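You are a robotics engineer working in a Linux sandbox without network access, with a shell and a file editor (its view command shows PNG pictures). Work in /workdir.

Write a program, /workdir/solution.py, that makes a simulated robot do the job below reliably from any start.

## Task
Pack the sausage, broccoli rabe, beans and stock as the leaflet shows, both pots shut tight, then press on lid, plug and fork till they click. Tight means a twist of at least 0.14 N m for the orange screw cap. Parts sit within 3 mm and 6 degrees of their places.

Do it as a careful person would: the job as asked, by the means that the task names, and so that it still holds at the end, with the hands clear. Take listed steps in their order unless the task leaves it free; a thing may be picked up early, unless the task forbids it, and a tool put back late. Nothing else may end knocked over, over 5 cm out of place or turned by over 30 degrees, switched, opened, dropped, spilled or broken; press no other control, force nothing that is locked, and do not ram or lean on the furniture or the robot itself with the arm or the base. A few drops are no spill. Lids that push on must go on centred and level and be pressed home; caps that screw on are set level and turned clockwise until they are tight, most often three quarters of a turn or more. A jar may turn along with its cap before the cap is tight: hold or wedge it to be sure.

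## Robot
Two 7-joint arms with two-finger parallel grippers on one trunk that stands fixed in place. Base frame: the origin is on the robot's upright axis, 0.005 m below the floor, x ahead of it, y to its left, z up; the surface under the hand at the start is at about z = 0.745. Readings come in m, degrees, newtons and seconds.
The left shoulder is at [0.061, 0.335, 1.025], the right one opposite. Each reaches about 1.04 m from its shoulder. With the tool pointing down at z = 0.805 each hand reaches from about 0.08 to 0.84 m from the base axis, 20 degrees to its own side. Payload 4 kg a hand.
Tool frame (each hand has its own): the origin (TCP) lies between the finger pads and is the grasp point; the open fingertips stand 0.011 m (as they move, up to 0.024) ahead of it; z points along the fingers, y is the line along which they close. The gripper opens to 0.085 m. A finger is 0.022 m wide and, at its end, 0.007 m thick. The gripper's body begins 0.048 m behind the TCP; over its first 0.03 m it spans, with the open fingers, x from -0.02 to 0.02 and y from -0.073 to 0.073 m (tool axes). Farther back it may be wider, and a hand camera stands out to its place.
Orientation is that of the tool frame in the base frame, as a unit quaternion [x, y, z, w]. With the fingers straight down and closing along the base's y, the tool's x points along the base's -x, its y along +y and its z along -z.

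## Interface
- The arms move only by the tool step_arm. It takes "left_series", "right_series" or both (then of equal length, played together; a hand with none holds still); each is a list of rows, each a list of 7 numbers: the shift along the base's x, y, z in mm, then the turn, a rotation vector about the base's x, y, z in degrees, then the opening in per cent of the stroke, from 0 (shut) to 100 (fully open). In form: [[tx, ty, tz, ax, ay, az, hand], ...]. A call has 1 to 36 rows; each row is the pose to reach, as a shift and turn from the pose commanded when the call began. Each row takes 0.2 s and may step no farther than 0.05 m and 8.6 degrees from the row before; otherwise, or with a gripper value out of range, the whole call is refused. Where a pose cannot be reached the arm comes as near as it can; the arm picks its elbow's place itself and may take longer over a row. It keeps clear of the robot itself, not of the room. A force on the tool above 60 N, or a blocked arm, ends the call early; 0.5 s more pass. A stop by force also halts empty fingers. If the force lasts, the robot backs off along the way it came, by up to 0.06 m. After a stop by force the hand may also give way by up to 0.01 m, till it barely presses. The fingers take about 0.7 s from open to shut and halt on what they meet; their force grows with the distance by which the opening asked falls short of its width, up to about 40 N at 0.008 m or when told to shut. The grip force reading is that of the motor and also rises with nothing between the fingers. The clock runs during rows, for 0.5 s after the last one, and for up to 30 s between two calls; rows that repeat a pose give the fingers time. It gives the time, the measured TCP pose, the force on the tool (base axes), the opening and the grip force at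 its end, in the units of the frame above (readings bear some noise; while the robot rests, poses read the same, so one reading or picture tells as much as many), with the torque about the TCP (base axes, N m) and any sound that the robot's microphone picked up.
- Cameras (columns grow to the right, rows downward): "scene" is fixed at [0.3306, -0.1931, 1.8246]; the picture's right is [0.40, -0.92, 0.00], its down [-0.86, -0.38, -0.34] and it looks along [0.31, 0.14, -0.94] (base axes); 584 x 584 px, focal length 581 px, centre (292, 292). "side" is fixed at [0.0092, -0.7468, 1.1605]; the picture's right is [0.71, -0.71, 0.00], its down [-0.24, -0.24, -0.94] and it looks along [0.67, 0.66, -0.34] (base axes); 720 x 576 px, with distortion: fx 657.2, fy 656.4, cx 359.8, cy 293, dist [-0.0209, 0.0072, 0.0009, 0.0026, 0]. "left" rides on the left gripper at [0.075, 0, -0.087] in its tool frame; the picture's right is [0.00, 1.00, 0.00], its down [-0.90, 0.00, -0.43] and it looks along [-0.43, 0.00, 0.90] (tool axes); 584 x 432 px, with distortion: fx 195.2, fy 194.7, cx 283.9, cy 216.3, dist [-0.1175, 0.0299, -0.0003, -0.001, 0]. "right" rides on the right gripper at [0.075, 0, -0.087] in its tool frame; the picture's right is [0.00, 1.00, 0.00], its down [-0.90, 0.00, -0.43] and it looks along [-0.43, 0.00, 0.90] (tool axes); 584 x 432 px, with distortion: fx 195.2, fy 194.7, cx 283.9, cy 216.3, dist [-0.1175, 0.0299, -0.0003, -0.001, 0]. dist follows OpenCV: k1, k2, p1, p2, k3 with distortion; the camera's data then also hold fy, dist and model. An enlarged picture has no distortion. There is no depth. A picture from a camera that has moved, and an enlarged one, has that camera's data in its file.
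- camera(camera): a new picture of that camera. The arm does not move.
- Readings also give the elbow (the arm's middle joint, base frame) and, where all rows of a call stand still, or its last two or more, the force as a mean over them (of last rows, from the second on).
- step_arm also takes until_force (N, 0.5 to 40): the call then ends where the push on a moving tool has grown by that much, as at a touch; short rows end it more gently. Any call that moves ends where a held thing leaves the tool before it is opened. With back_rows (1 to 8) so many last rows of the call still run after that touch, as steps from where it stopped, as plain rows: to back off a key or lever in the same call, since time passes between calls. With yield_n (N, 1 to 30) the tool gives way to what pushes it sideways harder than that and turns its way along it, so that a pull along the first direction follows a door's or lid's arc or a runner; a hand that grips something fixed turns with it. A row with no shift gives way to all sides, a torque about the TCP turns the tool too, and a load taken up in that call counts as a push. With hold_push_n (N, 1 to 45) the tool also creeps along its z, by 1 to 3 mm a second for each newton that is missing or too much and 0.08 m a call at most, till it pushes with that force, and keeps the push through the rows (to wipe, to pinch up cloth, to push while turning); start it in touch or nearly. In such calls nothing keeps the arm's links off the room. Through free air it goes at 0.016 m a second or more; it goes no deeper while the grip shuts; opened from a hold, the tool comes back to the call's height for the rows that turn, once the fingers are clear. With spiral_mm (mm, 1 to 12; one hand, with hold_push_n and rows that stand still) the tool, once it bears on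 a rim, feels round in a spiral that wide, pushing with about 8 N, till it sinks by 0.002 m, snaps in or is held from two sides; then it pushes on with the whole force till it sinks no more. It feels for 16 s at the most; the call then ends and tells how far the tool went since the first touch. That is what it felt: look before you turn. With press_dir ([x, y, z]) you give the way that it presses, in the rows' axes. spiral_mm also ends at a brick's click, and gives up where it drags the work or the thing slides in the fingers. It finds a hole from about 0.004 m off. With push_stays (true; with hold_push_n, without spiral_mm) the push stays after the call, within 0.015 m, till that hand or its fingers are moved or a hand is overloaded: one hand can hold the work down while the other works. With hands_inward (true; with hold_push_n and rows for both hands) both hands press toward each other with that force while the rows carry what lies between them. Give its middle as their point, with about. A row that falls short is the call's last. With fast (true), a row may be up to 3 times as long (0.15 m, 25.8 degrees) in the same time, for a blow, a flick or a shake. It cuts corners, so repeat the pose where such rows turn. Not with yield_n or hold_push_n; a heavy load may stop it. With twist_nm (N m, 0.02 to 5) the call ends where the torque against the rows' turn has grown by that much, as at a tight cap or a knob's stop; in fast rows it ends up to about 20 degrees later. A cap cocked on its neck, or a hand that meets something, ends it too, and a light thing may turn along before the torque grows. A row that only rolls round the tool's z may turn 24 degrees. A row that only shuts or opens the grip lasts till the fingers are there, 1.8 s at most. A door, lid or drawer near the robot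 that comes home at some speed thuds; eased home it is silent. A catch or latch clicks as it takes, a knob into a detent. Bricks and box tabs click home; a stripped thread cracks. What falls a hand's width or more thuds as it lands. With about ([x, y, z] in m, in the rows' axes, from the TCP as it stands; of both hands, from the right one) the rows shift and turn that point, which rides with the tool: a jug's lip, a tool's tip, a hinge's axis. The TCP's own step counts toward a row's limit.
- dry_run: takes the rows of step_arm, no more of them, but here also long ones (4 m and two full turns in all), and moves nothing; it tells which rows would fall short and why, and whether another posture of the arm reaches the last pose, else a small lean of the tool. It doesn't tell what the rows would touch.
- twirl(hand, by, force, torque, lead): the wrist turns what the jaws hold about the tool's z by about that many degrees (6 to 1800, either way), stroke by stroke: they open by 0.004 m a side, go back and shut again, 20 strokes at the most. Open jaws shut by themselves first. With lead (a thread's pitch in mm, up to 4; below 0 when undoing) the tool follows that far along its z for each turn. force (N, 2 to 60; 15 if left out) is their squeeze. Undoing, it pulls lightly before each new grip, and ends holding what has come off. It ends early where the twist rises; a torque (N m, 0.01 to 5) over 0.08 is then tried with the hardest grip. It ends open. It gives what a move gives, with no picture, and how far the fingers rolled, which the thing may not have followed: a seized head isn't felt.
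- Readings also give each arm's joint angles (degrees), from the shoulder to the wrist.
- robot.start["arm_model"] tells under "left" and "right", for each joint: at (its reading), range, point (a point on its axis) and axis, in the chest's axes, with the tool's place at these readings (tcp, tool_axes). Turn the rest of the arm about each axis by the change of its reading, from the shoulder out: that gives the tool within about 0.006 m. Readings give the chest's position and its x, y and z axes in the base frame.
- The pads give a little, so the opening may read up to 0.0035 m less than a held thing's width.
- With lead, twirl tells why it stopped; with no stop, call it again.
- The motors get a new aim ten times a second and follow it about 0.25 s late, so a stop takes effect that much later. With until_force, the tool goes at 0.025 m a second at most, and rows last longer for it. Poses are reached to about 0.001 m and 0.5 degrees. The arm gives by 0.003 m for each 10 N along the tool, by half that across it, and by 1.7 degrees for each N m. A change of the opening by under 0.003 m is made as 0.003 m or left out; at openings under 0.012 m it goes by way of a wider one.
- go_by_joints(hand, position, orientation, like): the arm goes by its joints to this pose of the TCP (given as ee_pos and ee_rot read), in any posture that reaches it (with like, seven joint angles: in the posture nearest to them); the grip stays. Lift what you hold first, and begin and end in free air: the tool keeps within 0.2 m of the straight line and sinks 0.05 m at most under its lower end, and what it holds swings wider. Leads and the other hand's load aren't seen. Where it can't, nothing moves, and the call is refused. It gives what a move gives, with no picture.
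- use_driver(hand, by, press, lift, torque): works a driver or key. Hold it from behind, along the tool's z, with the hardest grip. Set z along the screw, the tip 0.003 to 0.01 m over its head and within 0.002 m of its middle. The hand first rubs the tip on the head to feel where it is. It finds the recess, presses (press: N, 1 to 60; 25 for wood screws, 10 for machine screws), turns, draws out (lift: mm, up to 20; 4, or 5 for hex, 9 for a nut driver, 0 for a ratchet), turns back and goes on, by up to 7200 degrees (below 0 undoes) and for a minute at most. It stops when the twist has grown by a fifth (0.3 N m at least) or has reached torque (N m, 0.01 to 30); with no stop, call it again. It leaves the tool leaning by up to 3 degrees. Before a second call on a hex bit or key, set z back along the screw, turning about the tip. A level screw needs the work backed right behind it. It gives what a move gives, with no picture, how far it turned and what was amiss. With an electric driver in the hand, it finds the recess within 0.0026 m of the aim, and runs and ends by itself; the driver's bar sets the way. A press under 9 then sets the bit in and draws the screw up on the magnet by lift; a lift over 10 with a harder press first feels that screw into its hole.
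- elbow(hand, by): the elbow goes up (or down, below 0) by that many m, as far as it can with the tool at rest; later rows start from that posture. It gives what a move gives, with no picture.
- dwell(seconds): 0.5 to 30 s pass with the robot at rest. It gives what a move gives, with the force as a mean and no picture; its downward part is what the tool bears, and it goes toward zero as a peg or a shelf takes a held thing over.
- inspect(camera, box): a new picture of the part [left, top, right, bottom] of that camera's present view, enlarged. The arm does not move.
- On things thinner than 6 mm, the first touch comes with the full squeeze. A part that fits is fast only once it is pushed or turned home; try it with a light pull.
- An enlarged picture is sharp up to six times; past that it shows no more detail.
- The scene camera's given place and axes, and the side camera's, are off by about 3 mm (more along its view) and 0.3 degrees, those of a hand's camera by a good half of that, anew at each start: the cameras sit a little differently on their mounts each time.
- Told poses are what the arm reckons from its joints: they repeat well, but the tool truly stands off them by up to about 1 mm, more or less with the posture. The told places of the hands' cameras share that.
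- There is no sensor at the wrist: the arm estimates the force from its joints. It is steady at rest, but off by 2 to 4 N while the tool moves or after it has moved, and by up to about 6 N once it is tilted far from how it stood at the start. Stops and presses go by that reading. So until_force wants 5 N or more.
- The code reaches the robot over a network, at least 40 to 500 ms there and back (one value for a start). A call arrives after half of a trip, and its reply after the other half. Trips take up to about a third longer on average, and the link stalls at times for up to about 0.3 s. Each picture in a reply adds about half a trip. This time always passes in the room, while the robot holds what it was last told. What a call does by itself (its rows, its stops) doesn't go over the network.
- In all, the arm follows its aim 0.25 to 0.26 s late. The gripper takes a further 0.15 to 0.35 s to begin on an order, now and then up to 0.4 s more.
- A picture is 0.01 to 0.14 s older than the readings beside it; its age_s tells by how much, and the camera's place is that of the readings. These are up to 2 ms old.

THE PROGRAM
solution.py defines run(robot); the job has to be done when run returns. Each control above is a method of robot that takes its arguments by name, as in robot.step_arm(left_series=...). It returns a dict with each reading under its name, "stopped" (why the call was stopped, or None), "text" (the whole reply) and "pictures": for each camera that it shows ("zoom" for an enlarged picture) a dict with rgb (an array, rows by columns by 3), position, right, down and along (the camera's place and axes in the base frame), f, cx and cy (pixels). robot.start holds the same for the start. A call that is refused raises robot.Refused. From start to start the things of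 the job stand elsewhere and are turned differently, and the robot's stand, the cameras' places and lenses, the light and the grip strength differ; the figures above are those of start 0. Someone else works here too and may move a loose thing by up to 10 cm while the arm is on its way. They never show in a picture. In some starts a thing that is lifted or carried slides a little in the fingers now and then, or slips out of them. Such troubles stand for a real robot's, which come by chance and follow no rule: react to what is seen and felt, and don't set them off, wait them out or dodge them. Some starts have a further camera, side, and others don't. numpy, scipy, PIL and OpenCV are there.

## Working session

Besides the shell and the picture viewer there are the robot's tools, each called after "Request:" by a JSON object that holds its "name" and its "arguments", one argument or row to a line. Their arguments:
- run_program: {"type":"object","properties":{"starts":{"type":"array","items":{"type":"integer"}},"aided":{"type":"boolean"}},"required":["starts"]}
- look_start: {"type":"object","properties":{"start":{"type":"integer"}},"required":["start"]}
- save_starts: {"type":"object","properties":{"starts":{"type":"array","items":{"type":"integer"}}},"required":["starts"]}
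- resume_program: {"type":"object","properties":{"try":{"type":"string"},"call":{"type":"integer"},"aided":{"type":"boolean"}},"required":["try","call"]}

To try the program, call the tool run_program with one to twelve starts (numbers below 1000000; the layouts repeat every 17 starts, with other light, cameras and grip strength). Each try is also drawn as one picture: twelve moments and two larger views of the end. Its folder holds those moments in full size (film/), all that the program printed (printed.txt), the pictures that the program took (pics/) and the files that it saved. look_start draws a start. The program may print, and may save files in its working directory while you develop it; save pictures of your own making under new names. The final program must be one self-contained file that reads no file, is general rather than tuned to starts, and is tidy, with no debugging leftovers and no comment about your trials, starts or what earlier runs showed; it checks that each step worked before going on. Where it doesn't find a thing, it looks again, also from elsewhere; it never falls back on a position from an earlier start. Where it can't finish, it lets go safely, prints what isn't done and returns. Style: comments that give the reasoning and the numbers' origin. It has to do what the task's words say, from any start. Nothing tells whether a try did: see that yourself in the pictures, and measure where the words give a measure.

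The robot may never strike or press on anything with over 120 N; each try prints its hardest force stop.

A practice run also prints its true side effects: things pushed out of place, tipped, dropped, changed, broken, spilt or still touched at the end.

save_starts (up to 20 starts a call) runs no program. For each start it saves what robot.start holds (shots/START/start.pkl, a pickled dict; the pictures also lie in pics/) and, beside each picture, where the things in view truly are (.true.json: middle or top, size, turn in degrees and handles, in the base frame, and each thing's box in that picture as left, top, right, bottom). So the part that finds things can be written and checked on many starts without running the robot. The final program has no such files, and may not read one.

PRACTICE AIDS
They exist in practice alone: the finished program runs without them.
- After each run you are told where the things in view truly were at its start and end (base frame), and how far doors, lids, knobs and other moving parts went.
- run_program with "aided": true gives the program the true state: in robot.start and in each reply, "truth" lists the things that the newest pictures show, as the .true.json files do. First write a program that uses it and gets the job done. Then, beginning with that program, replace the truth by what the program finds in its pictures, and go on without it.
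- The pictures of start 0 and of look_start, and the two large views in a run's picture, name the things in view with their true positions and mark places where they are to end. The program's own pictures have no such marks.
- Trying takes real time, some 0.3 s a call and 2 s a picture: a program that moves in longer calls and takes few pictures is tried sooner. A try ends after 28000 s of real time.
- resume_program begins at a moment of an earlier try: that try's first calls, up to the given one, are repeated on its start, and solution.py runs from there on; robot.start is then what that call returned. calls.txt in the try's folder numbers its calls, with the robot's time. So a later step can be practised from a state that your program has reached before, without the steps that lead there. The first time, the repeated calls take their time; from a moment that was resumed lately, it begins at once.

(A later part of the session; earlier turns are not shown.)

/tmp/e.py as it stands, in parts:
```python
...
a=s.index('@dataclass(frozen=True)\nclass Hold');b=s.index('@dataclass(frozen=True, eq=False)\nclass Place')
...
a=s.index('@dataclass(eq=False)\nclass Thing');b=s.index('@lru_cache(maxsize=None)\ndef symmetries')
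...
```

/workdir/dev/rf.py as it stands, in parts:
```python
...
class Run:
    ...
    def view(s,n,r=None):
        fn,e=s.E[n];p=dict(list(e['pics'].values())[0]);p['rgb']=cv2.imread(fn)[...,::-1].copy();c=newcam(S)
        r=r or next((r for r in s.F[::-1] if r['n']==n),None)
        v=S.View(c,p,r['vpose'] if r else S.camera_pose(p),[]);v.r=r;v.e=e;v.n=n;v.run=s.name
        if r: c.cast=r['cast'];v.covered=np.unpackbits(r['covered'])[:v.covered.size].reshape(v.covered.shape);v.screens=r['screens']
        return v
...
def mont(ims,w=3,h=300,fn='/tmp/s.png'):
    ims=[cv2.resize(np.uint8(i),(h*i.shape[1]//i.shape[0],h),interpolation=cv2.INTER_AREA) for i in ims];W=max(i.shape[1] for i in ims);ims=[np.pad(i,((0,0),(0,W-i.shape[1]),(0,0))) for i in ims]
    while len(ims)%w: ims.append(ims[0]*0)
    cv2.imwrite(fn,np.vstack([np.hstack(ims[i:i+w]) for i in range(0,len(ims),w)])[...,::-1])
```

Request:
{"name": "run_program", "arguments": {
  "starts": [0,1,3,4,5,6,7,9,10,11,14,16],
  "aided": true
}}

```text
start 0: the program ran to its end; ended at 1197 s after 602 calls; force stops 0; side effects: sb plug on the floor; picture: runs/031_start0/film.png
truly, at the start (base frame, m): supper box middle [0.692, -0.08, 0.773], turned -100.0 degrees; divider middle [0.549, 0.041, 0.773], turned -12.0 degrees; divider middle [0.588, 0.033, 0.773], turned -12.0 degrees; browned sausage middle [0.505, -0.4, 0.758], turned 122.0 degrees; broccoli rabe bundle middle [0.789, -0.318, 0.763], turned -110.0 degrees; browned sausage middle [0.48, -0.261, 0.758], turned -158.0 degrees; broccoli rabe bundle middle [0.576, -0.307, 0.771], turned -67.0 degrees; browned sausage middle [0.76, -0.256, 0.77], turned 173.0 degrees; broccoli rabe bundle middle [0.764, -0.436,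 0.764], turned 152.0 degrees; white bean pot middle [0.534, -0.101, 0.763], turned -109.0 degrees; chicken stock pot middle [0.49, -0.181, 0.767], turned -43.0 degrees; green pot lid middle [0.497, -0.307, 0.753], turned -100.0 degrees; orange screw cap middle [0.45, -0.377, 0.753], turned -98.0 degrees; box lid middle [0.778, 0.177, 0.762], turned -10.0 degrees; vent plug middle [0.489, 0.036, 0.755], turned -122.0 degrees; travel fork middle [0.555, 0.33, 0.752], turned -86.0 degrees
truly, at the end (base frame, m): supper box middle [0.441, -0.083, 0.773], turned -120.0 degrees; divider middle [0.449, -0.07, 0.772], turned -120.0 degrees; divider middle [0.415, -0.129, 0.772], turned -120.0 degrees; browned sausage middle [0.505, -0.4, 0.758], turned 122.0 degrees; broccoli rabe bundle middle [0.431, -0.101, 0.763], turned -81.0 degrees; browned sausage middle [0.48, -0.261, 0.758], turned -158.0 degrees; broccoli rabe bundle middle [0.385, -0.073, 0.763], turned -53.0 degrees; browned sausage middle [0.76, -0.256, 0.77], turned 173.0 degrees; broccoli rabe bundle middle [0.48, -0.127, 0.763], turned 179.0 degrees; white bean pot middle [0.432, -0.18, 0.767], turned -62.0 degrees; chicken stock pot middle [0.361, -0.14, 0.771], turned -38.0 degrees; green pot lid middle [0.495, -0.307, 0.753], turned -100.0 degrees; orange screw cap middle [0.333, -0.123, 0.776], turned 46.0 degrees; box lid middle [0.778, 0.177, 0.762], turned -10.0 degrees; vent plug middle [0.236, 0.06, 0.014], turned -76.0 degrees; travel fork middle [0.555, 0.33, 0.752], turned -86.0 degrees
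Not done: box lid, plug, fork

start 1: the program ran to its end; ended at 1917 s after 905 calls; force stops 0; side effects: sb sausage1 broken; picture: runs/031_start1/film.png
truly, at the start (base frame, m): supper box middle [0.746, 0.083, 0.759], turned -91.0 degrees; divider middle [0.537, 0.128, 0.759], turned -2.0 degrees; divider middle [0.577, 0.127, 0.759], turned -2.0 degrees; browned sausage middle [0.654, -0.27, 0.755], turned -96.0 degrees; broccoli rabe bundle middle [0.596, -0.172, 0.749], turned 77.0 degrees; browned sausage middle [0.564, -0.273, 0.743], turned -178.0 degrees; broccoli rabe bundle middle [0.72, -0.081, 0.75], turned -173.0 degrees; browned sausage middle [0.851, -0.291, 0.743], turned -107.0 degrees; broccoli rabe bundle middle [0.716, -0.158, 0.757], turned 133.0 degrees; white bean pot middle [0.502, -0.001, 0.749], turned -179.0 degrees; chicken stock pot middle [0.562, -0.085, 0.753], turned -176.0 degrees; green pot lid middle [0.557, -0.204, 0.738], turned 174.0 degrees; orange screw cap middle [0.5, -0.13, 0.738], turned -91.0 degrees; box lid middle [0.695, 0.334, 0.748], turned -2.0 degrees; vent plug middle [0.47, 0.277, 0.739], turned -117.0 degrees; travel fork middle [0.502, 0.394, 0.737], turned -87.0 degrees
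truly, at the end (base frame, m): 
Not done: box lid, plug, fork

start 3: the program ran to its end; ended at 1338 s after 736 calls; force stops 0; side effects: none; picture: runs/031_start3/film.png
truly, at the start (base frame, m): supper box middle [0.607, 0.002, 0.773], turned -94.0 degrees; divider middle [0.419, 0.044, 0.773], turned -9.0 degrees; divider middle [0.459, 0.038, 0.773], turned -9.0 degrees; browned sausage middle [0.405, -0.342, 0.758], turned 127.0 degrees; broccoli rabe bundle middle [0.406, -0.199, 0.763], turned 54.0 degrees; browned sausage middle [0.545, -0.193, 0.77], turned 150.0 degrees; broccoli rabe bundle middle [0.707, -0.29, 0.759], turned -146.0 degrees; browned sausage middle [0.627, -0.255, 0.77], turned -90.0 degrees; broccoli rabe bundle middle [0.485, -0.291, 0.771], turned -90.0 degrees; white bean pot middle [0.35, -0.102, 0.763], turned 7.0 degrees; chicken stock pot middle [0.458, -0.101, 0.767], turned 158.0 degrees; green pot lid middle [0.361, -0.183, 0.753], turned -110.0 degrees; orange screw cap middle [0.391, -0.382, 0.753], turned -115.0 degrees; box lid middle [0.557, 0.281, 0.762], turned 89.0 degrees; vent plug middle [0.38, 0.38, 0.755], turned 131.0 degrees; travel fork middle [0.387, 0.281, 0.752], turned 80.0 degrees
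truly, at the end (base frame, m): supper box middle [0.607, 0.002, 0.773], turned -94.0 degrees; divider middle [0.608, 0.017, 0.772], turned 86.0 degrees; divider middle [0.604, -0.051, 0.772], turned -94.0 degrees; browned sausage middle [0.405, -0.342, 0.758], turned 127.0 degrees; broccoli rabe bundle middle [0.606, -0.017, 0.763], turned 86.0 degrees; browned sausage middle [0.545, -0.193, 0.77], turned 150.0 degrees; broccoli rabe bundle middle [0.661, -0.021, 0.763], turned -51.0 degrees; browned sausage middle [0.627, -0.255, 0.77], turned -90.0 degrees; broccoli rabe bundle middle [0.553, -0.012, 0.763], turned -49.0 degrees; white bean pot middle [0.641, -0.089, 0.767], turned 7.0 degrees; chicken stock pot middle [0.551, -0.35, 0.779], turned 18.0 degrees; green pot lid middle [0.36, -0.183, 0.753], turned -110.0 degrees; orange screw cap middle [0.391, -0.382, 0.753], turned -115.0 degrees; box lid middle [0.557, 0.281, 0.762], turned 89.0 degrees; vent plug middle [0.38, 0.38, 0.755], turned 131.0 degrees; travel fork middle [0.387, 0.281, 0.752], turned 80.0 degrees
Not done: stock pot, green lid, orange cap, box lid, plug, fork

start 4: the program ran to its end; ended at 1232 s after 561 calls; force stops 0; side effects: ct dark6 was pushed out of place; ct dark3 was pushed out of place; ct pale7 was pushed out of place; ct pale0 was pushed out of place; ct rail3 was pushed out of place; ct dark0 was pushed out of place; picture: runs/031_start4/film.png
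truly, at the start (base frame, m): supper box middle [0.741, 0.306, 0.77], turned 104.0 degrees; divider middle [0.503, 0.309, 0.77], turned 9.0 degrees; divider middle [0.543, 0.315, 0.77], turned 9.0 degrees; browned sausage middle [0.667, 0.077, 0.766], turned 162.0 degrees; broccoli rabe bundle middle [0.943, -0.012, 0.756], turned 117.0 degrees; browned sausage middle [0.54, 0.004, 0.754], turned 79.0 degrees; broccoli rabe bundle middle [0.877, -0.041, 0.768], turned 26.0 degrees; browned sausage middle [0.775, 0.164, 0.754], turned -161.0 degrees; broccoli rabe bundle middle [0.629, -0.017, 0.756], turned -84.0 degrees; white bean pot middle [0.62, 0.174, 0.76], turned 39.0 degrees; chicken stock pot middle [0.575, -0.132, 0.764], turned -92.0 degrees; green pot lid middle [0.65, -0.106, 0.749], turned 108.0 degrees; orange screw cap middle [0.539, 0.176, 0.749], turned 45.0 degrees; box lid middle [0.62, 0.592, 0.759], turned 105.0 degrees; vent plug middle [0.396, 0.574, 0.751], turned 136.0 degrees; travel fork middle [0.443, 0.505, 0.748], turned 15.0 degrees
truly, at the end (base frame, m): 
Not done: box lid, plug, fork

start 5: the program ran to its end; ended at 866 s after 436 calls; force stops 0; side effects: none; picture: runs/031_start5/film.png
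truly, at the start (base frame, m): supper box middle [0.711, 0.108, 0.759], turned -82.0 degrees; divider middle [0.536, 0.086, 0.759], turned -6.0 degrees; divider middle [0.576, 0.081, 0.759], turned -6.0 degrees; browned sausage middle [0.744, -0.259, 0.756], turned 141.0 degrees; broccoli rabe bundle middle [0.493, -0.12, 0.745], turned 143.0 degrees; browned sausage middle [0.913, -0.228, 0.75], turned 154.0 degrees; broccoli rabe bundle middle [0.566, -0.333, 0.745], turned -104.0 degrees; browned sausage middle [0.759, -0.121, 0.756], turned 111.0 degrees; broccoli rabe bundle middle [0.612, -0.173, 0.745], turned 100.0 degrees; white bean pot middle [0.455, 0.134, 0.749], turned -96.0 degrees; chicken stock pot middle [0.545, -0.256, 0.753], turned -2.0 degrees; green pot lid middle [0.608, -0.102, 0.739], turned -180.0 degrees; orange screw cap middle [0.645, -0.245, 0.739], turned 106.0 degrees; box lid middle [0.639, 0.397, 0.748], turned 180.0 degrees; vent plug middle [0.409, 0.387, 0.741], turned 59.0 degrees; travel fork middle [0.466, 0.352, 0.738], turned -87.0 degrees
truly, at the end (base frame, m): supper box middle [0.71, 0.108, 0.759], turned -82.0 degrees; divider middle [0.718, 0.055, 0.758], turned 98.0 degrees; divider middle [0.708, 0.123, 0.758], turned 98.0 degrees; browned sausage middle [0.744, -0.259, 0.756], turned 141.0 degrees; broccoli rabe bundle middle [0.649, 0.074, 0.749], turned 62.0 degrees; browned sausage middle [0.913, -0.228, 0.75], turned 154.0 degrees; broccoli rabe bundle middle [0.765, 0.096, 0.749], turned -40.0 degrees; browned sausage middle [0.759, -0.121, 0.756], turned 111.0 degrees; broccoli rabe bundle middle [0.72, 0.085, 0.749], turned 110.0 degrees; white bean pot middle [0.687, 0.087, 0.769], turned -16.0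 degrees; chicken stock pot middle [0.68, 0.013, 0.757], turned 51.0 degrees; green pot lid middle [0.608, -0.102, 0.739], turned -180.0 degrees; orange screw cap middle [0.645, -0.245, 0.739], turned 106.0 degrees; box lid middle [0.639, 0.397, 0.748], turned 180.0 degrees; vent plug middle [0.409, 0.387, 0.741], turned 59.0 degrees; travel fork middle [0.466, 0.352, 0.738], turned -87.0 degrees
Not done: bean pot, green lid, orange cap, box lid, plug, fork

start 6: the program ran to its end; ended at 780 s after 474 calls; force stops 0; side effects: none; picture: runs/031_start6/film.png
truly, at the start (base frame, m): supper box middle [0.573, 0.218, 0.77], turned -70.0 degrees; divider middle [0.37, 0.197, 0.77], turned 15.0 degrees; divider middle [0.408, 0.207, 0.77], turned 15.0 degrees; browned sausage middle [0.518, -0.197, 0.754], turned 125.0 degrees; broccoli rabe bundle middle [0.488, -0.121, 0.756], turned 151.0 degrees; browned sausage middle [0.58, -0.108, 0.766], turned -118.0 degrees; broccoli rabe bundle middle [0.388, -0.079, 0.756], turned 11.0 degrees; browned sausage middle [0.766, -0.066, 0.754], turned -103.0 degrees; broccoli rabe bundle middle [0.615, -0.195, 0.768], turned 19.0 degrees; white bean pot middle [0.448, 0.076, 0.76], turned 174.0 degrees; chicken stock pot middle [0.386, 0.003, 0.764], turned -76.0 degrees; green pot lid middle [0.375, -0.161, 0.749], turned 60.0 degrees; orange screw cap middle [0.476, -0.22, 0.749], turned -78.0 degrees; box lid middle [0.45, 0.481, 0.759], turned 18.0 degrees; vent plug middle [0.286, 0.243, 0.751], turned 115.0 degrees; travel fork middle [0.272, 0.409, 0.748], turned 105.0 degrees
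truly, at the end (base frame, m): supper box middle [0.574, 0.218, 0.77], turned -70.0 degrees; divider middle [0.592, 0.168, 0.769], turned 110.0 degrees; divider middle [0.569, 0.232, 0.769], turned 110.0 degrees; browned sausage middle [0.518, -0.197, 0.754], turned 125.0 degrees; broccoli rabe bundle middle [0.58, 0.2, 0.76], turned 171.0 degrees; browned sausage middle [0.58, -0.108, 0.766], turned -118.0 degrees; broccoli rabe bundle middle [0.53, 0.181, 0.76], turned 49.0 degrees; browned sausage middle [0.766, -0.066, 0.754], turned -103.0 degrees; broccoli rabe bundle middle [0.632, 0.217, 0.76], turned 43.0 degrees; white bean pot middle [0.641, 0.148, 0.764], turned 162.0 degrees; chicken stock pot middle [0.564, 0.119, 0.768], turned -73.0 degrees; green pot lid middle [0.641, 0.148, 0.779], turned 60.0 degrees; orange screw cap middle [0.564, 0.119, 0.787], turned -158.0 degrees; box lid middle [0.45, 0.481, 0.759], turned 18.0 degrees; vent plug middle [0.286, 0.243, 0.751], turned 115.0 degrees; travel fork middle [0.272, 0.409, 0.748], turned 105.0 degrees
Not done: box lid, plug, fork

start 7: the program ran to its end; ended at 1051 s after 578 calls; force stops 0; side effects: none; picture: runs/031_start7/film.png
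truly, at the start (base frame, m): supper box middle [0.664, 0.083, 0.768], turned -96.0 degrees; divider middle [0.471, 0.076, 0.768], turned 9.0 degrees; divider middle [0.511, 0.082, 0.768], turned 9.0 degrees; browned sausage middle [0.552, -0.162, 0.765], turned 79.0 degrees; broccoli rabe bundle middle [0.657, -0.23, 0.766], turned 72.0 degrees; browned sausage middle [0.64, -0.13, 0.765], turned -163.0 degrees; broccoli rabe bundle middle [0.367, -0.281, 0.754], turned 30.0 degrees; browned sausage middle [0.723, -0.223, 0.765], turned 82.0 degrees; broccoli rabe bundle middle [0.789, -0.261, 0.754], turned 177.0 degrees; white bean pot middle [0.472, -0.07, 0.758], turned 2.0 degrees; chicken stock pot middle [0.391, -0.157, 0.762], turned -109.0 degrees; green pot lid middle [0.472, -0.162, 0.748], turned -96.0 degrees; orange screw cap middle [0.393, -0.324, 0.748], turned -138.0 degrees; box lid middle [0.658, 0.323, 0.757], turned -6.0 degrees; vent plug middle [0.404, 0.013, 0.75], turned 159.0 degrees; travel fork middle [0.566, 0.466, 0.747], turned 1.0 degrees
truly, at the end (base frame, m): supper box middle [0.663, 0.082, 0.768], turned -96.0 degrees; divider middle [0.657, 0.03, 0.767], turned 84.0 degrees; divider middle [0.664, 0.097, 0.767], turned 84.0 degrees; browned sausage middle [0.551, -0.162, 0.765], turned 80.0 degrees; broccoli rabe bundle middle [0.609, 0.069, 0.758], turned 96.0 degrees; browned sausage middle [0.64, -0.13, 0.765], turned -164.0 degrees; broccoli rabe bundle middle [0.66, 0.063, 0.758], turned 9.0 degrees; browned sausage middle [0.723, -0.223, 0.765], turned 82.0 degrees; broccoli rabe bundle middle [0.714, 0.058, 0.758], turned -144.0 degrees; white bean pot middle [0.694, -0.01, 0.762], turned 32.0 degrees; chicken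 stock pot middle [0.611, -0.002, 0.766], turned -161.0 degrees; green pot lid middle [0.694, -0.01, 0.778], turned -146.0 degrees; orange screw cap middle [0.611, -0.002, 0.785], turned -67.0 degrees; box lid middle [0.658, 0.323, 0.757], turned -6.0 degrees; vent plug middle [0.404, 0.013, 0.75], turned 159.0 degrees; travel fork middle [0.566, 0.466, 0.747], turned 1.0 degrees
Not done: box lid, plug, fork

start 9: the program ran to its end; ended at 704 s after 417 calls; force stops 0; side effects: none; picture: runs/031_start9/film.png
truly, at the start (base frame, m): supper box middle [0.579, 0.136, 0.763], turned -85.0 degrees; divider middle [0.36, 0.184, 0.763], turned 1.0 degrees; divider middle [0.4, 0.184, 0.763], turned 1.0 degrees; browned sausage middle [0.499, -0.127, 0.76], turned -117.0 degrees; broccoli rabe bundle middle [0.371, -0.101, 0.749], turned 158.0 degrees; browned sausage middle [0.599, -0.264, 0.755], turned -91.0 degrees; broccoli rabe bundle middle [0.412, -0.258, 0.749], turned 111.0 degrees; browned sausage middle [0.746, -0.191, 0.748], turned 59.0 degrees; broccoli rabe bundle middle [0.677, -0.054, 0.761], turned -66.0 degrees; white bean pot middle [0.421, 0.041, 0.753], turned 4.0 degrees; chicken stock pot middle [0.323, 0.022, 0.757], turned -16.0 degrees; green pot lid middle [0.396, -0.144, 0.743], turned 146.0 degrees; orange screw cap middle [0.354, -0.048, 0.743], turned 139.0 degrees; box lid middle [0.542, 0.4, 0.752], turned 8.0 degrees; vent plug middle [0.313, 0.152, 0.745], turned 24.0 degrees; travel fork middle [0.338, 0.416, 0.742], turned -76.0 degrees
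truly, at the end (base frame, m): supper box middle [0.579, 0.136, 0.763], turned -85.0 degrees; divider middle [0.585, 0.084, 0.762], turned 95.0 degrees; divider middle [0.579, 0.151, 0.762], turned 95.0 degrees; browned sausage middle [0.499, -0.127, 0.76], turned -117.0 degrees; broccoli rabe bundle middle [0.581, 0.117, 0.753], turned 162.0 degrees; browned sausage middle [0.599, -0.264, 0.755], turned -91.0 degrees; broccoli rabe bundle middle [0.528, 0.113, 0.753], turned 146.0 degrees; browned sausage middle [0.746, -0.191, 0.748], turned 59.0 degrees; broccoli rabe bundle middle [0.636, 0.121, 0.753], turned -72.0 degrees; white bean pot middle [0.627, 0.052, 0.757], turned -18.0 degrees; chicken stock pot middle [0.546, 0.043, 0.761], turned -66.0 degrees; green pot lid middle [0.627, 0.052, 0.773], turned 152.0 degrees; orange screw cap middle [0.546, 0.043, 0.78], turned 131.0 degrees; box lid middle [0.542, 0.4, 0.752], turned 8.0 degrees; vent plug middle [0.313, 0.152, 0.745], turned 24.0 degrees; travel fork middle [0.338, 0.416, 0.742], turned -76.0 degrees
Not done: box lid, plug, fork

start 10: the program ran to its end; ended at 1534 s after 797 calls; force stops 0; side effects: none; picture: runs/031_start10/film.png
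truly, at the start (base frame, m): supper box middle [0.772, 0.005, 0.77], turned 86.0 degrees; divider middle [0.568, 0.111, 0.77], turned -23.0 degrees; divider middle [0.604, 0.096, 0.77], turned -23.0 degrees; browned sausage middle [0.477, -0.151, 0.755], turned -122.0 degrees; broccoli rabe bundle middle [0.618, -0.28, 0.768], turned 156.0 degrees; browned sausage middle [0.695, -0.229, 0.767], turned -105.0 degrees; broccoli rabe bundle middle [0.727, -0.331, 0.768], turned 43.0 degrees; browned sausage middle [0.788, -0.247, 0.767], turned 71.0 degrees; broccoli rabe bundle middle [0.746, -0.403, 0.761], turned 69.0 degrees; white bean pot middle [0.577, -0.063, 0.76], turned -153.0 degrees; chicken stock pot middle [0.458, -0.258, 0.764], turned 64.0 degrees; green pot lid middle [0.5, -0.018, 0.75], turned 68.0 degrees; orange screw cap middle [0.549, -0.233, 0.75], turned -102.0 degrees; box lid middle [0.87, 0.272, 0.759], turned -14.0 degrees; vent plug middle [0.495, 0.07, 0.752], turned -127.0 degrees; travel fork middle [0.663, 0.333, 0.749], turned 147.0 degrees
truly, at the end (base frame, m): supper box middle [0.752, -0.008, 0.77], turned 108.0 degrees; divider middle [0.758, -0.021, 0.769], turned -72.0 degrees; divider middle [0.735, 0.043, 0.769], turned 108.0 degrees; browned sausage middle [0.477, -0.151, 0.755], turned -122.0 degrees; broccoli rabe bundle middle [0.781, -0.098, 0.768], turned -166.0 degrees; browned sausage middle [0.695, -0.229, 0.767], turned -105.0 degrees; broccoli rabe bundle middle [0.696, -0.005, 0.76], turned 129.0 degrees; browned sausage middle [0.788, -0.247, 0.767], turned 71.0 degrees; broccoli rabe bundle middle [0.748, 0.01, 0.76], turned 95.0 degrees; white bean pot middle [0.687, 0.065, 0.764], turned -163.0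 degrees; chicken stock pot middle [0.764, 0.091, 0.768], turned -5.0 degrees; green pot lid middle [0.687, 0.065, 0.78], turned 59.0 degrees; orange screw cap middle [0.764, 0.091, 0.787], turned 72.0 degrees; box lid middle [0.87, 0.272, 0.759], turned -14.0 degrees; vent plug middle [0.495, 0.07, 0.752], turned -127.0 degrees; travel fork middle [0.663, 0.333, 0.749], turned 147.0 degrees
Not done: box lid, plug, fork

start 11: the program ran to its end; ended at 1845 s after 886 calls; force stops 0; side effects: none; picture: runs/031_start11/film.png
truly, at the start (base frame, m): supper box middle [0.677, 0.146, 0.773], turned -80.0 degrees; divider middle [0.479, 0.139, 0.773], turned -9.0 degrees; divider middle [0.518, 0.133, 0.773], turned -9.0 degrees; browned sausage middle [0.698, -0.083, 0.769], turned -96.0 degrees; broccoli rabe bundle middle [0.593, -0.247, 0.759], turned -152.0 degrees; browned sausage middle [0.556, -0.097, 0.757], turned -148.0 degrees; broccoli rabe bundle middle [0.677, -0.18, 0.771], turned -66.0 degrees; browned sausage middle [0.878, -0.149, 0.757], turned 74.0 degrees; broccoli rabe bundle middle [0.505, -0.256, 0.759], turned 100.0 degrees; white bean pot middle [0.512, -0.03, 0.763], turned 20.0 degrees; chicken stock pot middle [0.461, -0.121, 0.767], turned 124.0 degrees; green pot lid middle [0.547, -0.158, 0.752], turned -82.0 degrees; orange screw cap middle [0.554, -0.236, 0.752], turned -81.0 degrees; box lid middle [0.616, 0.438, 0.762], turned -70.0 degrees; vent plug middle [0.424, 0.078, 0.754], turned -34.0 degrees; travel fork middle [0.411, 0.437, 0.751], turned -84.0 degrees
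truly, at the end (base frame, m): supper box middle [0.679, 0.147, 0.773], turned -79.0 degrees; divider middle [0.689, 0.095, 0.772], turned 101.0 degrees; divider middle [0.677, 0.161, 0.772], turned 101.0 degrees; browned sausage middle [0.698, -0.083, 0.769], turned -96.0 degrees; broccoli rabe bundle middle [0.63, 0.118, 0.763], turned -81.0 degrees; browned sausage middle [0.556, -0.097, 0.757], turned -148.0 degrees; broccoli rabe bundle middle [0.737, 0.138, 0.763], turned 22.0 degrees; browned sausage middle [0.878, -0.149, 0.757], turned 74.0 degrees; broccoli rabe bundle middle [0.683, 0.128, 0.763], turned 67.0 degrees; white bean pot middle [0.736, 0.067, 0.767], turned -39.0 degrees; chicken stock pot middle [0.654, 0.051, 0.771], turned 90.0 degrees; green pot lid middle [0.708, 0.064, 0.776], turned -84.0 degrees; orange screw cap middle [0.654, 0.051, 0.79], turned 100.0 degrees; box lid middle [0.616, 0.438, 0.762], turned -70.0 degrees; vent plug middle [0.424, 0.078, 0.754], turned -34.0 degrees; travel fork middle [0.411, 0.437, 0.751], turned -84.0 degrees
Not done: box lid, plug, fork

start 14: the program ran to its end; ended at 568 s after 318 calls; force stops 0; side effects: none; picture: runs/031_start14/film.png
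truly, at the start (base frame, m): supper box middle [0.741, -0.133, 0.767], turned -115.0 degrees; divider middle [0.563, -0.035, 0.767], turned -13.0 degrees; divider middle [0.602, -0.044, 0.767], turned -13.0 degrees; browned sausage middle [0.784, -0.409, 0.76], turned -14.0 degrees; broccoli rabe bundle middle [0.517, -0.426, 0.753], turned -146.0 degrees; browned sausage middle [0.515, -0.332, 0.752], turned 124.0 degrees; broccoli rabe bundle middle [0.413, -0.46, 0.753], turned 112.0 degrees; browned sausage middle [0.669, -0.49, 0.764], turned 18.0 degrees; broccoli rabe bundle middle [0.792, -0.539, 0.753], turned -44.0 degrees; white bean pot middle [0.544, -0.208, 0.757], turned -17.0 degrees; chicken stock pot middle [0.489, -0.137, 0.761], turned 166.0 degrees; green pot lid middle [0.496, -0.379, 0.747], turned -103.0 degrees; orange screw cap middle [0.413, -0.414, 0.747], turned -57.0 degrees; box lid middle [0.783, 0.149, 0.756], turned -10.0 degrees; vent plug middle [0.516, -0.014, 0.749], turned -17.0 degrees; travel fork middle [0.626, 0.277, 0.746], turned -118.0 degrees
truly, at the end (base frame, m): supper box middle [0.741, -0.133, 0.767], turned -115.0 degrees; divider middle [0.748, -0.12, 0.766], turned -116.0 degrees; divider middle [0.719, -0.181, 0.766], turned -115.0 degrees; browned sausage middle [0.784, -0.409, 0.76], turned -14.0 degrees; broccoli rabe bundle middle [0.685, -0.127, 0.757], turned -85.0 degrees; browned sausage middle [0.515, -0.332, 0.752], turned 124.0 degrees; broccoli rabe bundle middle [0.733, -0.149, 0.757], turned -169.0 degrees; browned sausage middle [0.669, -0.49, 0.764], turned 18.0 degrees; broccoli rabe bundle middle [0.783, -0.172, 0.757], turned -12.0 degrees; white bean pot middle [0.738, -0.23,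 0.761], turned -2.0 degrees; chicken stock pot middle [0.665, -0.195, 0.765], turned 103.0 degrees; green pot lid middle [0.738, -0.23, 0.777], turned -61.0 degrees; orange screw cap middle [0.665, -0.195, 0.784], turned -114.0 degrees; box lid middle [0.783, 0.149, 0.756], turned -10.0 degrees; vent plug middle [0.516, -0.014, 0.749], turned -17.0 degrees; travel fork middle [0.626, 0.277, 0.746], turned -118.0 degrees
Not done: box lid, plug, fork

start 16: the program ran to its end; ended at 1938 s after 936 calls; force stops 0; side effects: sb stock on the floor; picture: runs/031_start16/film.png
truly, at the start (base frame, m): supper box middle [0.653, 0.156, 0.765], turned -61.0 degrees; divider middle [0.464, 0.127, 0.765], turned 11.0 degrees; divider middle [0.503, 0.135, 0.765], turned 11.0 degrees; browned sausage middle [0.729, -0.241, 0.749], turned -164.0 degrees; broccoli rabe bundle middle [0.569, -0.151, 0.751], turned 154.0 degrees; browned sausage middle [0.689, -0.049, 0.761], turned 119.0 degrees; broccoli rabe bundle middle [0.676, -0.188, 0.763], turned -96.0 degrees; browned sausage middle [0.774, -0.018, 0.761], turned 162.0 degrees; broccoli rabe bundle middle [0.858, -0.086, 0.751], turned -149.0 degrees; white bean pot middle [0.523, -0.027, 0.755], turned -15.0 degrees; chicken stock pot middle [0.424, 0.058, 0.759], turned 87.0 degrees; green pot lid middle [0.482, -0.167, 0.744], turned 3.0 degrees; orange screw cap middle [0.579, -0.251, 0.744], turned 108.0 degrees; box lid middle [0.569, 0.446, 0.754], turned 17.0 degrees; vent plug middle [0.402, 0.204, 0.747], turned -102.0 degrees; travel fork middle [0.347, 0.5, 0.743], turned -71.0 degrees
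truly, at the end (base frame, m): supper box middle [0.652, 0.157, 0.765], turned -61.0 degrees; divider middle [0.678, 0.111, 0.764], turned 118.0 degrees; divider middle [0.645, 0.17, 0.764], turned 118.0 degrees; browned sausage middle [0.729, -0.241, 0.749], turned -164.0 degrees; broccoli rabe bundle middle [0.614, 0.114, 0.755], turned 118.0 degrees; browned sausage middle [0.689, -0.049, 0.761], turned 119.0 degrees; broccoli rabe bundle middle [0.661, 0.141, 0.755], turned -70.0 degrees; browned sausage middle [0.774, -0.018, 0.761], turned 162.0 degrees; broccoli rabe bundle middle [0.709, 0.166, 0.755], turned -76.0 degrees; white bean pot middle [0.523, -0.027, 0.755], turned -15.0 degrees; chicken stock pot middle [0.401, 0.104, 0.017], turned -88.0 degrees; green pot lid middle [0.482, -0.167, 0.744], turned 3.0 degrees; orange screw cap middle [0.579, -0.251, 0.744], turned 108.0 degrees; box lid middle [0.569, 0.446, 0.754], turned 17.0 degrees; vent plug middle [0.402, 0.204, 0.747], turned -102.0 degrees; travel fork middle [0.347, 0.5, 0.743], turned -71.0 degrees
Not done: bean pot, stock pot, green lid, orange cap, box lid, plug, fork
```

```bash
cd /workdir/dev; OMP_NUM_THREADS=1 python sum.py 031 | cut -c1-1100
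```

```text
0 (L0) div/r3=0.2. E:bro(z6 e1 t18/32). bro/r6 ? E:bro(z1 e3 t0/18) bro/r4=0.7 bro/r20 >. sto/r1 [350 DROP 5] k E:sto(z-1 e1 t0/0). bea/r2 [430 DROP 6] k E:bea(z0 e1 t0/0). ora/r1 [518 DROP 12] k E:ora(z9 e1 t19/27) ora/r13 (582 left the) [582 orange cap nogo] k E:ora(z28 e7 t27/102) DRAG E:ora(z22 e3 t6/102) DRAG (676 thud) [687 orange cap lost] E:ora(z26 e4 t29/102) DRAG [709 nogrip orange cap] E:ora(z26 e5 t1/102) DRAG (771 thud) [780 orange cap lost] E:ora(z24 e3 t5/102) DRAG [850 orange cap lost] k SWEEP k [967 orange cap nowhere] k SWEEP k [1079 orange cap nowhere] k SWEEP k [1190 orange cap nowhere] [1190 SKIP] NOTDONE [1196 JUDGE 16 sau sau sau gre ora box plu for]
1 (L1) div/l5=0.1. bro/r7 (189 left the) (194 left the) (195 left the) [206 DROP 13] k E:BRO(z4 e3 t90/102) BRO/l23 (291 left the) > bro/r7 [349 jaws missed bro] E:bro(z1 e3 t0/19) bro/r7=1.6 DRAG E:bro(z4 e0 t0/0) bro/r16 ? E:bro(z4 e3 t17/31) bro/r23 >. BRO/l22 (591 left the) > bro/l15 [641 DROP 14] k E:BRO(z-0 e3 t90/101) BRO/l26 > bro/r16=0.8 sto/r3 [814 DROP 7] k E:sto(z-1 e1 t0/0).. ora/l4 [937 DROP 7] k E:ora(z-1 e2 t0/0). gre/r7 [1130 DROP 20] k E:Gre(z16 e4 t156/180) Gre/r17 HAND [1242 other hand missed green lid] > Gre/r19 ? Gre/r27 > Gre/l9 HAND (1384 blocked) [1384 stopped in row 3 (right hand): arm wa] > Gre/l9 HAND p [1480 stopped in row 4 (right hand): arm wa] p > p p p p p p p p p p p p p p p Gre/l9 p p p p p p p p p HAND p p p p p p p [1577 stopped in row 3 (right hand): arm wa] p > p p p p p p p p p p p p p p p Gre/l9 p p p p p p p p p HAND p p p p p p p [1675 stopped in row 4 (right hand): arm wa] p > p p p p p p p p p p p p p p p Gre/l9 p p p p p p p p p HAND p p p p p p p [1772 stopped in row 4 (right hand): arm wa] p > p p p p p p p p p p p p p p p Gre/l9 p p p 
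3 (L3) div/r1=0.0.. bro/r1 ? E:bro(z3 e1 t5/20) bro/r7 >. bro/r3 [310 DROP 10] k E:BRO(z-0 e1 t90/88) BRO/r20 > BRO/l13 > (458 reach) (459 reach) [459 left arm falls short] > BRO/r14 > (534 reach) (535 reach) [535 right arm falls short] > BRO/l14 (602 left the) > bro/r2 ? E:BRO(z-0 e3 t90/85) BRO/r11 >. sto/r0 [763 DROP 6] k E:STO(z0 e16 t83/92). STO/r9 > sto/r4 [915 jaws missed stock pot] E:STO(z25 e8 t119/180) STO/r10 ? E:STO(z28 e10 t123/180) STO/r10 ? E:STO(z28 e10 t122/180) STO/r10 ? E:STO(z28 e10 t122/180) STO/r10 ? E:STO(z15 e4 t79/180) STO/r11 [1082 stock pot has been moved] [1104 stock pot lost] E:sto(z20 e9 t35/180) sto/r0 [1142 stock pot has been moved] [1164 stock pot lost] k SWEEP k [1240 stock pot lost] k SWEEP k E:sto(z28 e14 t27/180) sto/r0 [1330 stock pot has been moved] [1330 SKIP] NOTDONE [1338 JUDGE 16 sau sau brocc[0.1, 1.6, -0.0] y0 t179 sau sto gre ora box plu for]
4 (L4) div/l3=0.0.. bro/l20 [223 bro has been moved] E:bro(z11 e1 t0/0) bro/l7 [284 DROP 6] k E:bro(z11 e1 t0/0) bro/l7 (330 left the)=0.1... ora/l3 [497 DROP 13] k E:ora(z20 e4 t3/132) SLIDE DRAG E:ora(z19 e3 t7/135) DRAG E:ora(z18 e2 t7/137) gre/l4 [650 DROP 15] k E:Gre(z-2 e326 t180/0) SLIDE DRAG E:ora(z21 e35 t4/137) DRAG E:Ora(z21 e27 t174/137) DRAG E:Ora(z15 e26 t151/137) DRAG [810 nogrip orange cap] E:Ora(z10 e27 t178/137) DRAG [835 nogrip orange cap] E:Ora(z15 e26 t150/137) DRAG E:Ora(z15 e23 t178/137) DRAG E:Ora(z17 e83 t171/137) SLIDE DRAG E:ora(z11 e69 t26/137) DRAG E:Ora(z17 e65 t152/137) DRAG E:Ora(z15 e69 t178/137) DRAG E:Ora(z9 e159 t170/137) DRAG E:Ora(z14 e162 t180/137) DRAG [1162 nogrip orange cap] E:Ora(z13 e163 t180/137) DRAG [1188 nogrip orange cap] E:Ora(z14 e163 t180/137) DRAG [1214 nogrip orange cap] [1214 SKIP] NOTDONE
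5 (L5) div/l3=0.1. bro/l2 [220 DROP 10] k E:bro(z-0 e2 t0/0).. bro/r14=0.6. bea/l6 [479 DROP 11] k E:bea(z22 e4 t6/146) bea/l7 ? E:bea(z18 e3 t7/146) bea/l7 (569 left the) [575 jaws missed bean pot] E:BEA(z22 e5 t119/142) DRAG E:bea(z21 e4 t4/143) bea/l7 ? E:BEA(z20 e6 t55/143) DRAG [661 nogrip bean pot] E:bea(z21 e2 t4/143) bea/l6 [717 bean pot has been moved] [747 bean pot lost]+ [855 SKIP] NOTDONE [865 JUDGE 16 sau brocc[6.1, -11.3, -0.0] y0 t0 sau sau brocc[5.4, 6.6, -0.0] y0 t0 bea gre ora box plu for]
6 (L6) div/l1=0.1. bro/l1 [166 DROP 10] k E:bro(z6 e1 t21/37). bro/r7 >. bro/l9 [336 DROP 5] k E:bro(z12 e1 t0/0)... gre/l1 [497 DROP 11] k E:gre(z12 e1 t0/0) ora/r3 [544 DROP 9] k E:ora(z11 e1 t0/0). ora/l5 [648 DROP 7] k E:ora(z8 e2 t9/28). NOTDONE [780 JUDGE 16 sau sau sau box plu for]
7 (L7) div/l2=0.0. E:bro(z12 e1 t0/0). bro/l3 ? E:bro(z-0 e1 t0/0) bro/l3 [280 DROP 15] k E:bro(z4 e4 t0/21) bro/r6=1.1 DRAG E:bro(z4 e1 t0/0).. bea/r2 [482 DROP 9] k E:bea(z54 e2 t12/14). ora/r2 [565 DROP 13] k SWEEP k E:ora(z22 e3 t14/126) gre/r2 [645 DROP 11] k E:Gre(z3 e180 t179/0) ora/r2 ? E:ora(z27 e2 t1/126) ora/r2 [698 orange cap has been moved] k SWEEP k E:ora(z28 e1 t35/126) Gre/l7 HAND=0.5 p* ora/r8 ? E:ora(z28 e3 t1/126) ora/r2 [920 DROP 13] k E:ora(z-1 e1 t0/0). NOTDONE [1050 JUDGE 16 sau sau sau box plu for]
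9 (L9) div/l2=0.0. bro/l1 [169 DROP 6] k E:bro(z0 e1 t0/0) bro/l0 [229 bro lost] E:bro(z-0 e0 t0/0). bro/r1 [318 blocked bro] E:bro(z-0 e1 t0/0). bro/l9=0.6.. ora/l0 [490 DROP 5] k E:ora(z-0 e1 t0/0). gre/l1=0.7 p* NOTDONE [703 JUDGE 16 sau sau sau box plu for]
10 (L10) div/l6=0.2. E:bro(z5 e2 t17/31) bro/r7 [219 DROP 9] k E:bro(z11 e2 t0/0) bro/r15 >. bro/r16 [379 DROP 13] k E:BRO(z4 e4 t90/111) SLIDE BRO/l32 [524 bro has been moved] E:BRO(z4 e3 t90/110) BRO/l32 [599 bro has been moved] k. k SWEEP k [754 bro nowhere] k SWEEP k [872 bro nowhere] k SWEEP k [986 bro nowhere] k SWEEP k [1100 bro nowhere] k SWEEP k [1218 bro nowhere] [1218 SKIP].. gre/l2 [1298 DROP 5] k E:gre(z0 e2 t0/0). ora/l5 [1389 DROP 14] k E:ora(z49 e1 t3/3). NOTDONE [1534 JUDGE 16 sau bro sau brocc[1.3, -1.6, -0.0] y0 t0 sau box plu for]
11 (L11) div/l2=0.0. bro/r7 [219 DROP 15] k E:BRO(z0 e4 t90/115) DRAG E:BRO(z0 e5 t90/103) DRAG E:BRO(z0 e5 t90/102) DRAG E:BRO(z0 e5 t90/103) DRAG E:BRO(z0 e5 t90/102) DRAG E:BRO(z0 e5 t90/103) DRAG E:BRO(z10 e6 t90/84) BRO/l17 ? E:BRO(z12 e7 t90/84) BRO/l18 ? E:BRO(z12 e7 t90/84) BRO/l18 ? E:BRO(z11 e6 t90/84) BRO/l17 ? E:BRO(z11 e6 t90/84) BRO/l17 ? E:BRO(z10 e6 t90/84) BRO/l17 ? E:BRO(z12 e7 t90/84) BRO/l18 ? E:BRO(z12 e7 t90/84) BRO/l18 ? E:BRO(z12 e7 t90/84) BRO/l18 ? E:BRO(z11 e6 t90/84) BRO/l17 ? E:BRO(z11 e7 t90/84) BRO/l18 ? E:BRO(z11 e7 t90/84) BRO/l17 ? E:BRO(z11 e6 t90/84) BRO/l17 ? E:BRO(z11 e6 t90/84) BRO/l17 ? E:BRO(z11 e7 t90/84) BRO/l18 ? E:BRO(z4 e3 t90/84) BRO/l21 ? BRO/l21 >.. BRO/l13 >. E:bea(z1 e1 t0/0). bea/l4 [1309 SLIP 9] k E:bea(z0 e1 t0/0).. gre/l4 [1532 DROP 11] k E:gre(z52 e2 t4/23) gre/l6 [1590 jaws missed green lid] E:gre(z48 e1 t5/20) gre/r8 [1661 jaws missed green lid] E:gre(z29 e2 t54/57) DRAG [1686 nogrip green lid] E:gre(z28 e1 t54/57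) DRAG [1714 nogrip green lid] E:gre(z28 e1 t54/57) DRAG [1740 nogrip green lid] E:gre(z28 e1 t54/57) DRAG [1769 no
14 (L14) div/r3=0.1. E:bro(z0 e1 t0/0)...... gre/r2 [481 DROP 9] k E:gre(z12 e1 t0/0). NOTDONE [567 JUDGE 16 sau sau sau box plu for]
16 (L16) div/l2=0.0. E:bro(z12 e2 t0/0) bro/l2 (244 left the) [251 DROP 6] k E:bro(z0 e2 t0/0) bro/l3 (330 left the)=0.3 bro/r7 (388 left the) [398 DROP 7] k E:bro(z11 e2 t0/0) bro/l6 (459 left the)=0.2 bro/r15 (518 left the) > [529 DROP 7] k E:bro(z12 e2 t0/0) bro/r11 (598 left the) (599 left the) (601 left the) >. sto/l1 (686 thud) [686 DROP 4] k SWEEP k [835 stock pot nowhere] k SWEEP k [972 stock pot nowhere] k SWEEP k [1108 stock pot nowhere] k SWEEP k [1244 stock pot nowhere] k SWEEP k [1381 stock pot nowhere] k SWEEP k [1518 stock pot nowhere] k SWEEP k [1655 stock pot nowhere] k SWEEP k [1793 stock pot nowhere] k SWEEP k [1930 stock pot nowhere] [1930 SKIP] NOTDONE [1937 JUDGE 16 sau sau sau bea sto gre ora box plu for]
```

```bash
cd /workdir/dev && cat exam.py; cat > ex2.py <<'E'
"""ex2.py RUN t ...: the two pictures of the examine that ended at t"""
from rf import *
ims=[];a=sys.argv[1:]
for run,t in zip(a[::2],a[1::2]):
    R=Run(run);es=[e for e in R.L if e['tag']=='examine' and e['pics'] and e['reading']['time_s']>=float(t)][:2]
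    ims+=[R.view(e['n']).picture['rgb'] for e in es]
mont(ims,4,250)
E
python ex2.py 031_start0 583 031_start4 498 031_start5 480 031_start7 566 031_start11 1533 031_start3 916
```

```text
"""exam.py PREFIX KIND [max]: pairs of views taken by examine"""
from rf import *
def pairs(pat,name):
    for d in sorted(glob.glob('/workdir/runs/'+pat+'*')):
        if not os.path.exists(d+'/fits.pkl'): continue
        R=Run(d)
        for n in sorted({r['n'] for r in R.F if r['kind'].lower().startswith(name) and r['tag']=='examine'}):
            r=[r for r in R.F if r['n']==n][-1];v=R.view(n,r);m=max(k for k in R.E if k<n)
            fn,e=R.E[m];p=list(e['pics'].values())[0];u=R.view(m,dict(r,vpose=S.camera_pose(p)@S.inv(S.camera_pose(v.picture))@v.pose))
            side=e['args']['camera'];rd=e['reading'];T=S.shift(*np.array(rd[side+'_ee_pos'])*1000);T[:3,:3]=S.Rotation.from_quat(rd[side+'_ee_rot']).as_matrix()
            u.covered=cv2.dilate(u.paint([S.apply(T,x) for x in S.hand_pieces(85)]),np.ones((5,5),np.uint8))
            v.t=truth(v,K[r['kind'].lower().split('/')[0]],r['pose'])
            if v.t and S.norm(err(v.t,r['pose'])[:2])<70: yield u,v
if __name__=='__main__':
    ims=[];seen=set()
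    for name in sys.argv[2].split(','):
      for u,v in pairs(sys.argv[1],name):
        key=(v.run,name,v.t['tilt']//10)
        if key in seen: continue
        seen.add(key);c=v.pixels(np.array([v.t['centre']])*1000)[0];h=max(v.t['size'])*750*v.picture['f']/S.norm(v.eye-np.array(v.t['centre'])*1000)
        im=cv2.resize(cv2.getRectSubPix(v.picture['rgb'],(int(2*h),)*2,tuple(map(float,c))),(200,200));cv2.putText(im,'%s #%d t%d'%(v.run[9:],v.n,v.t['tilt']),(2,14),0,.5,(255,255,0),1);ims.append(im)
    mont(ims,6,200)
```

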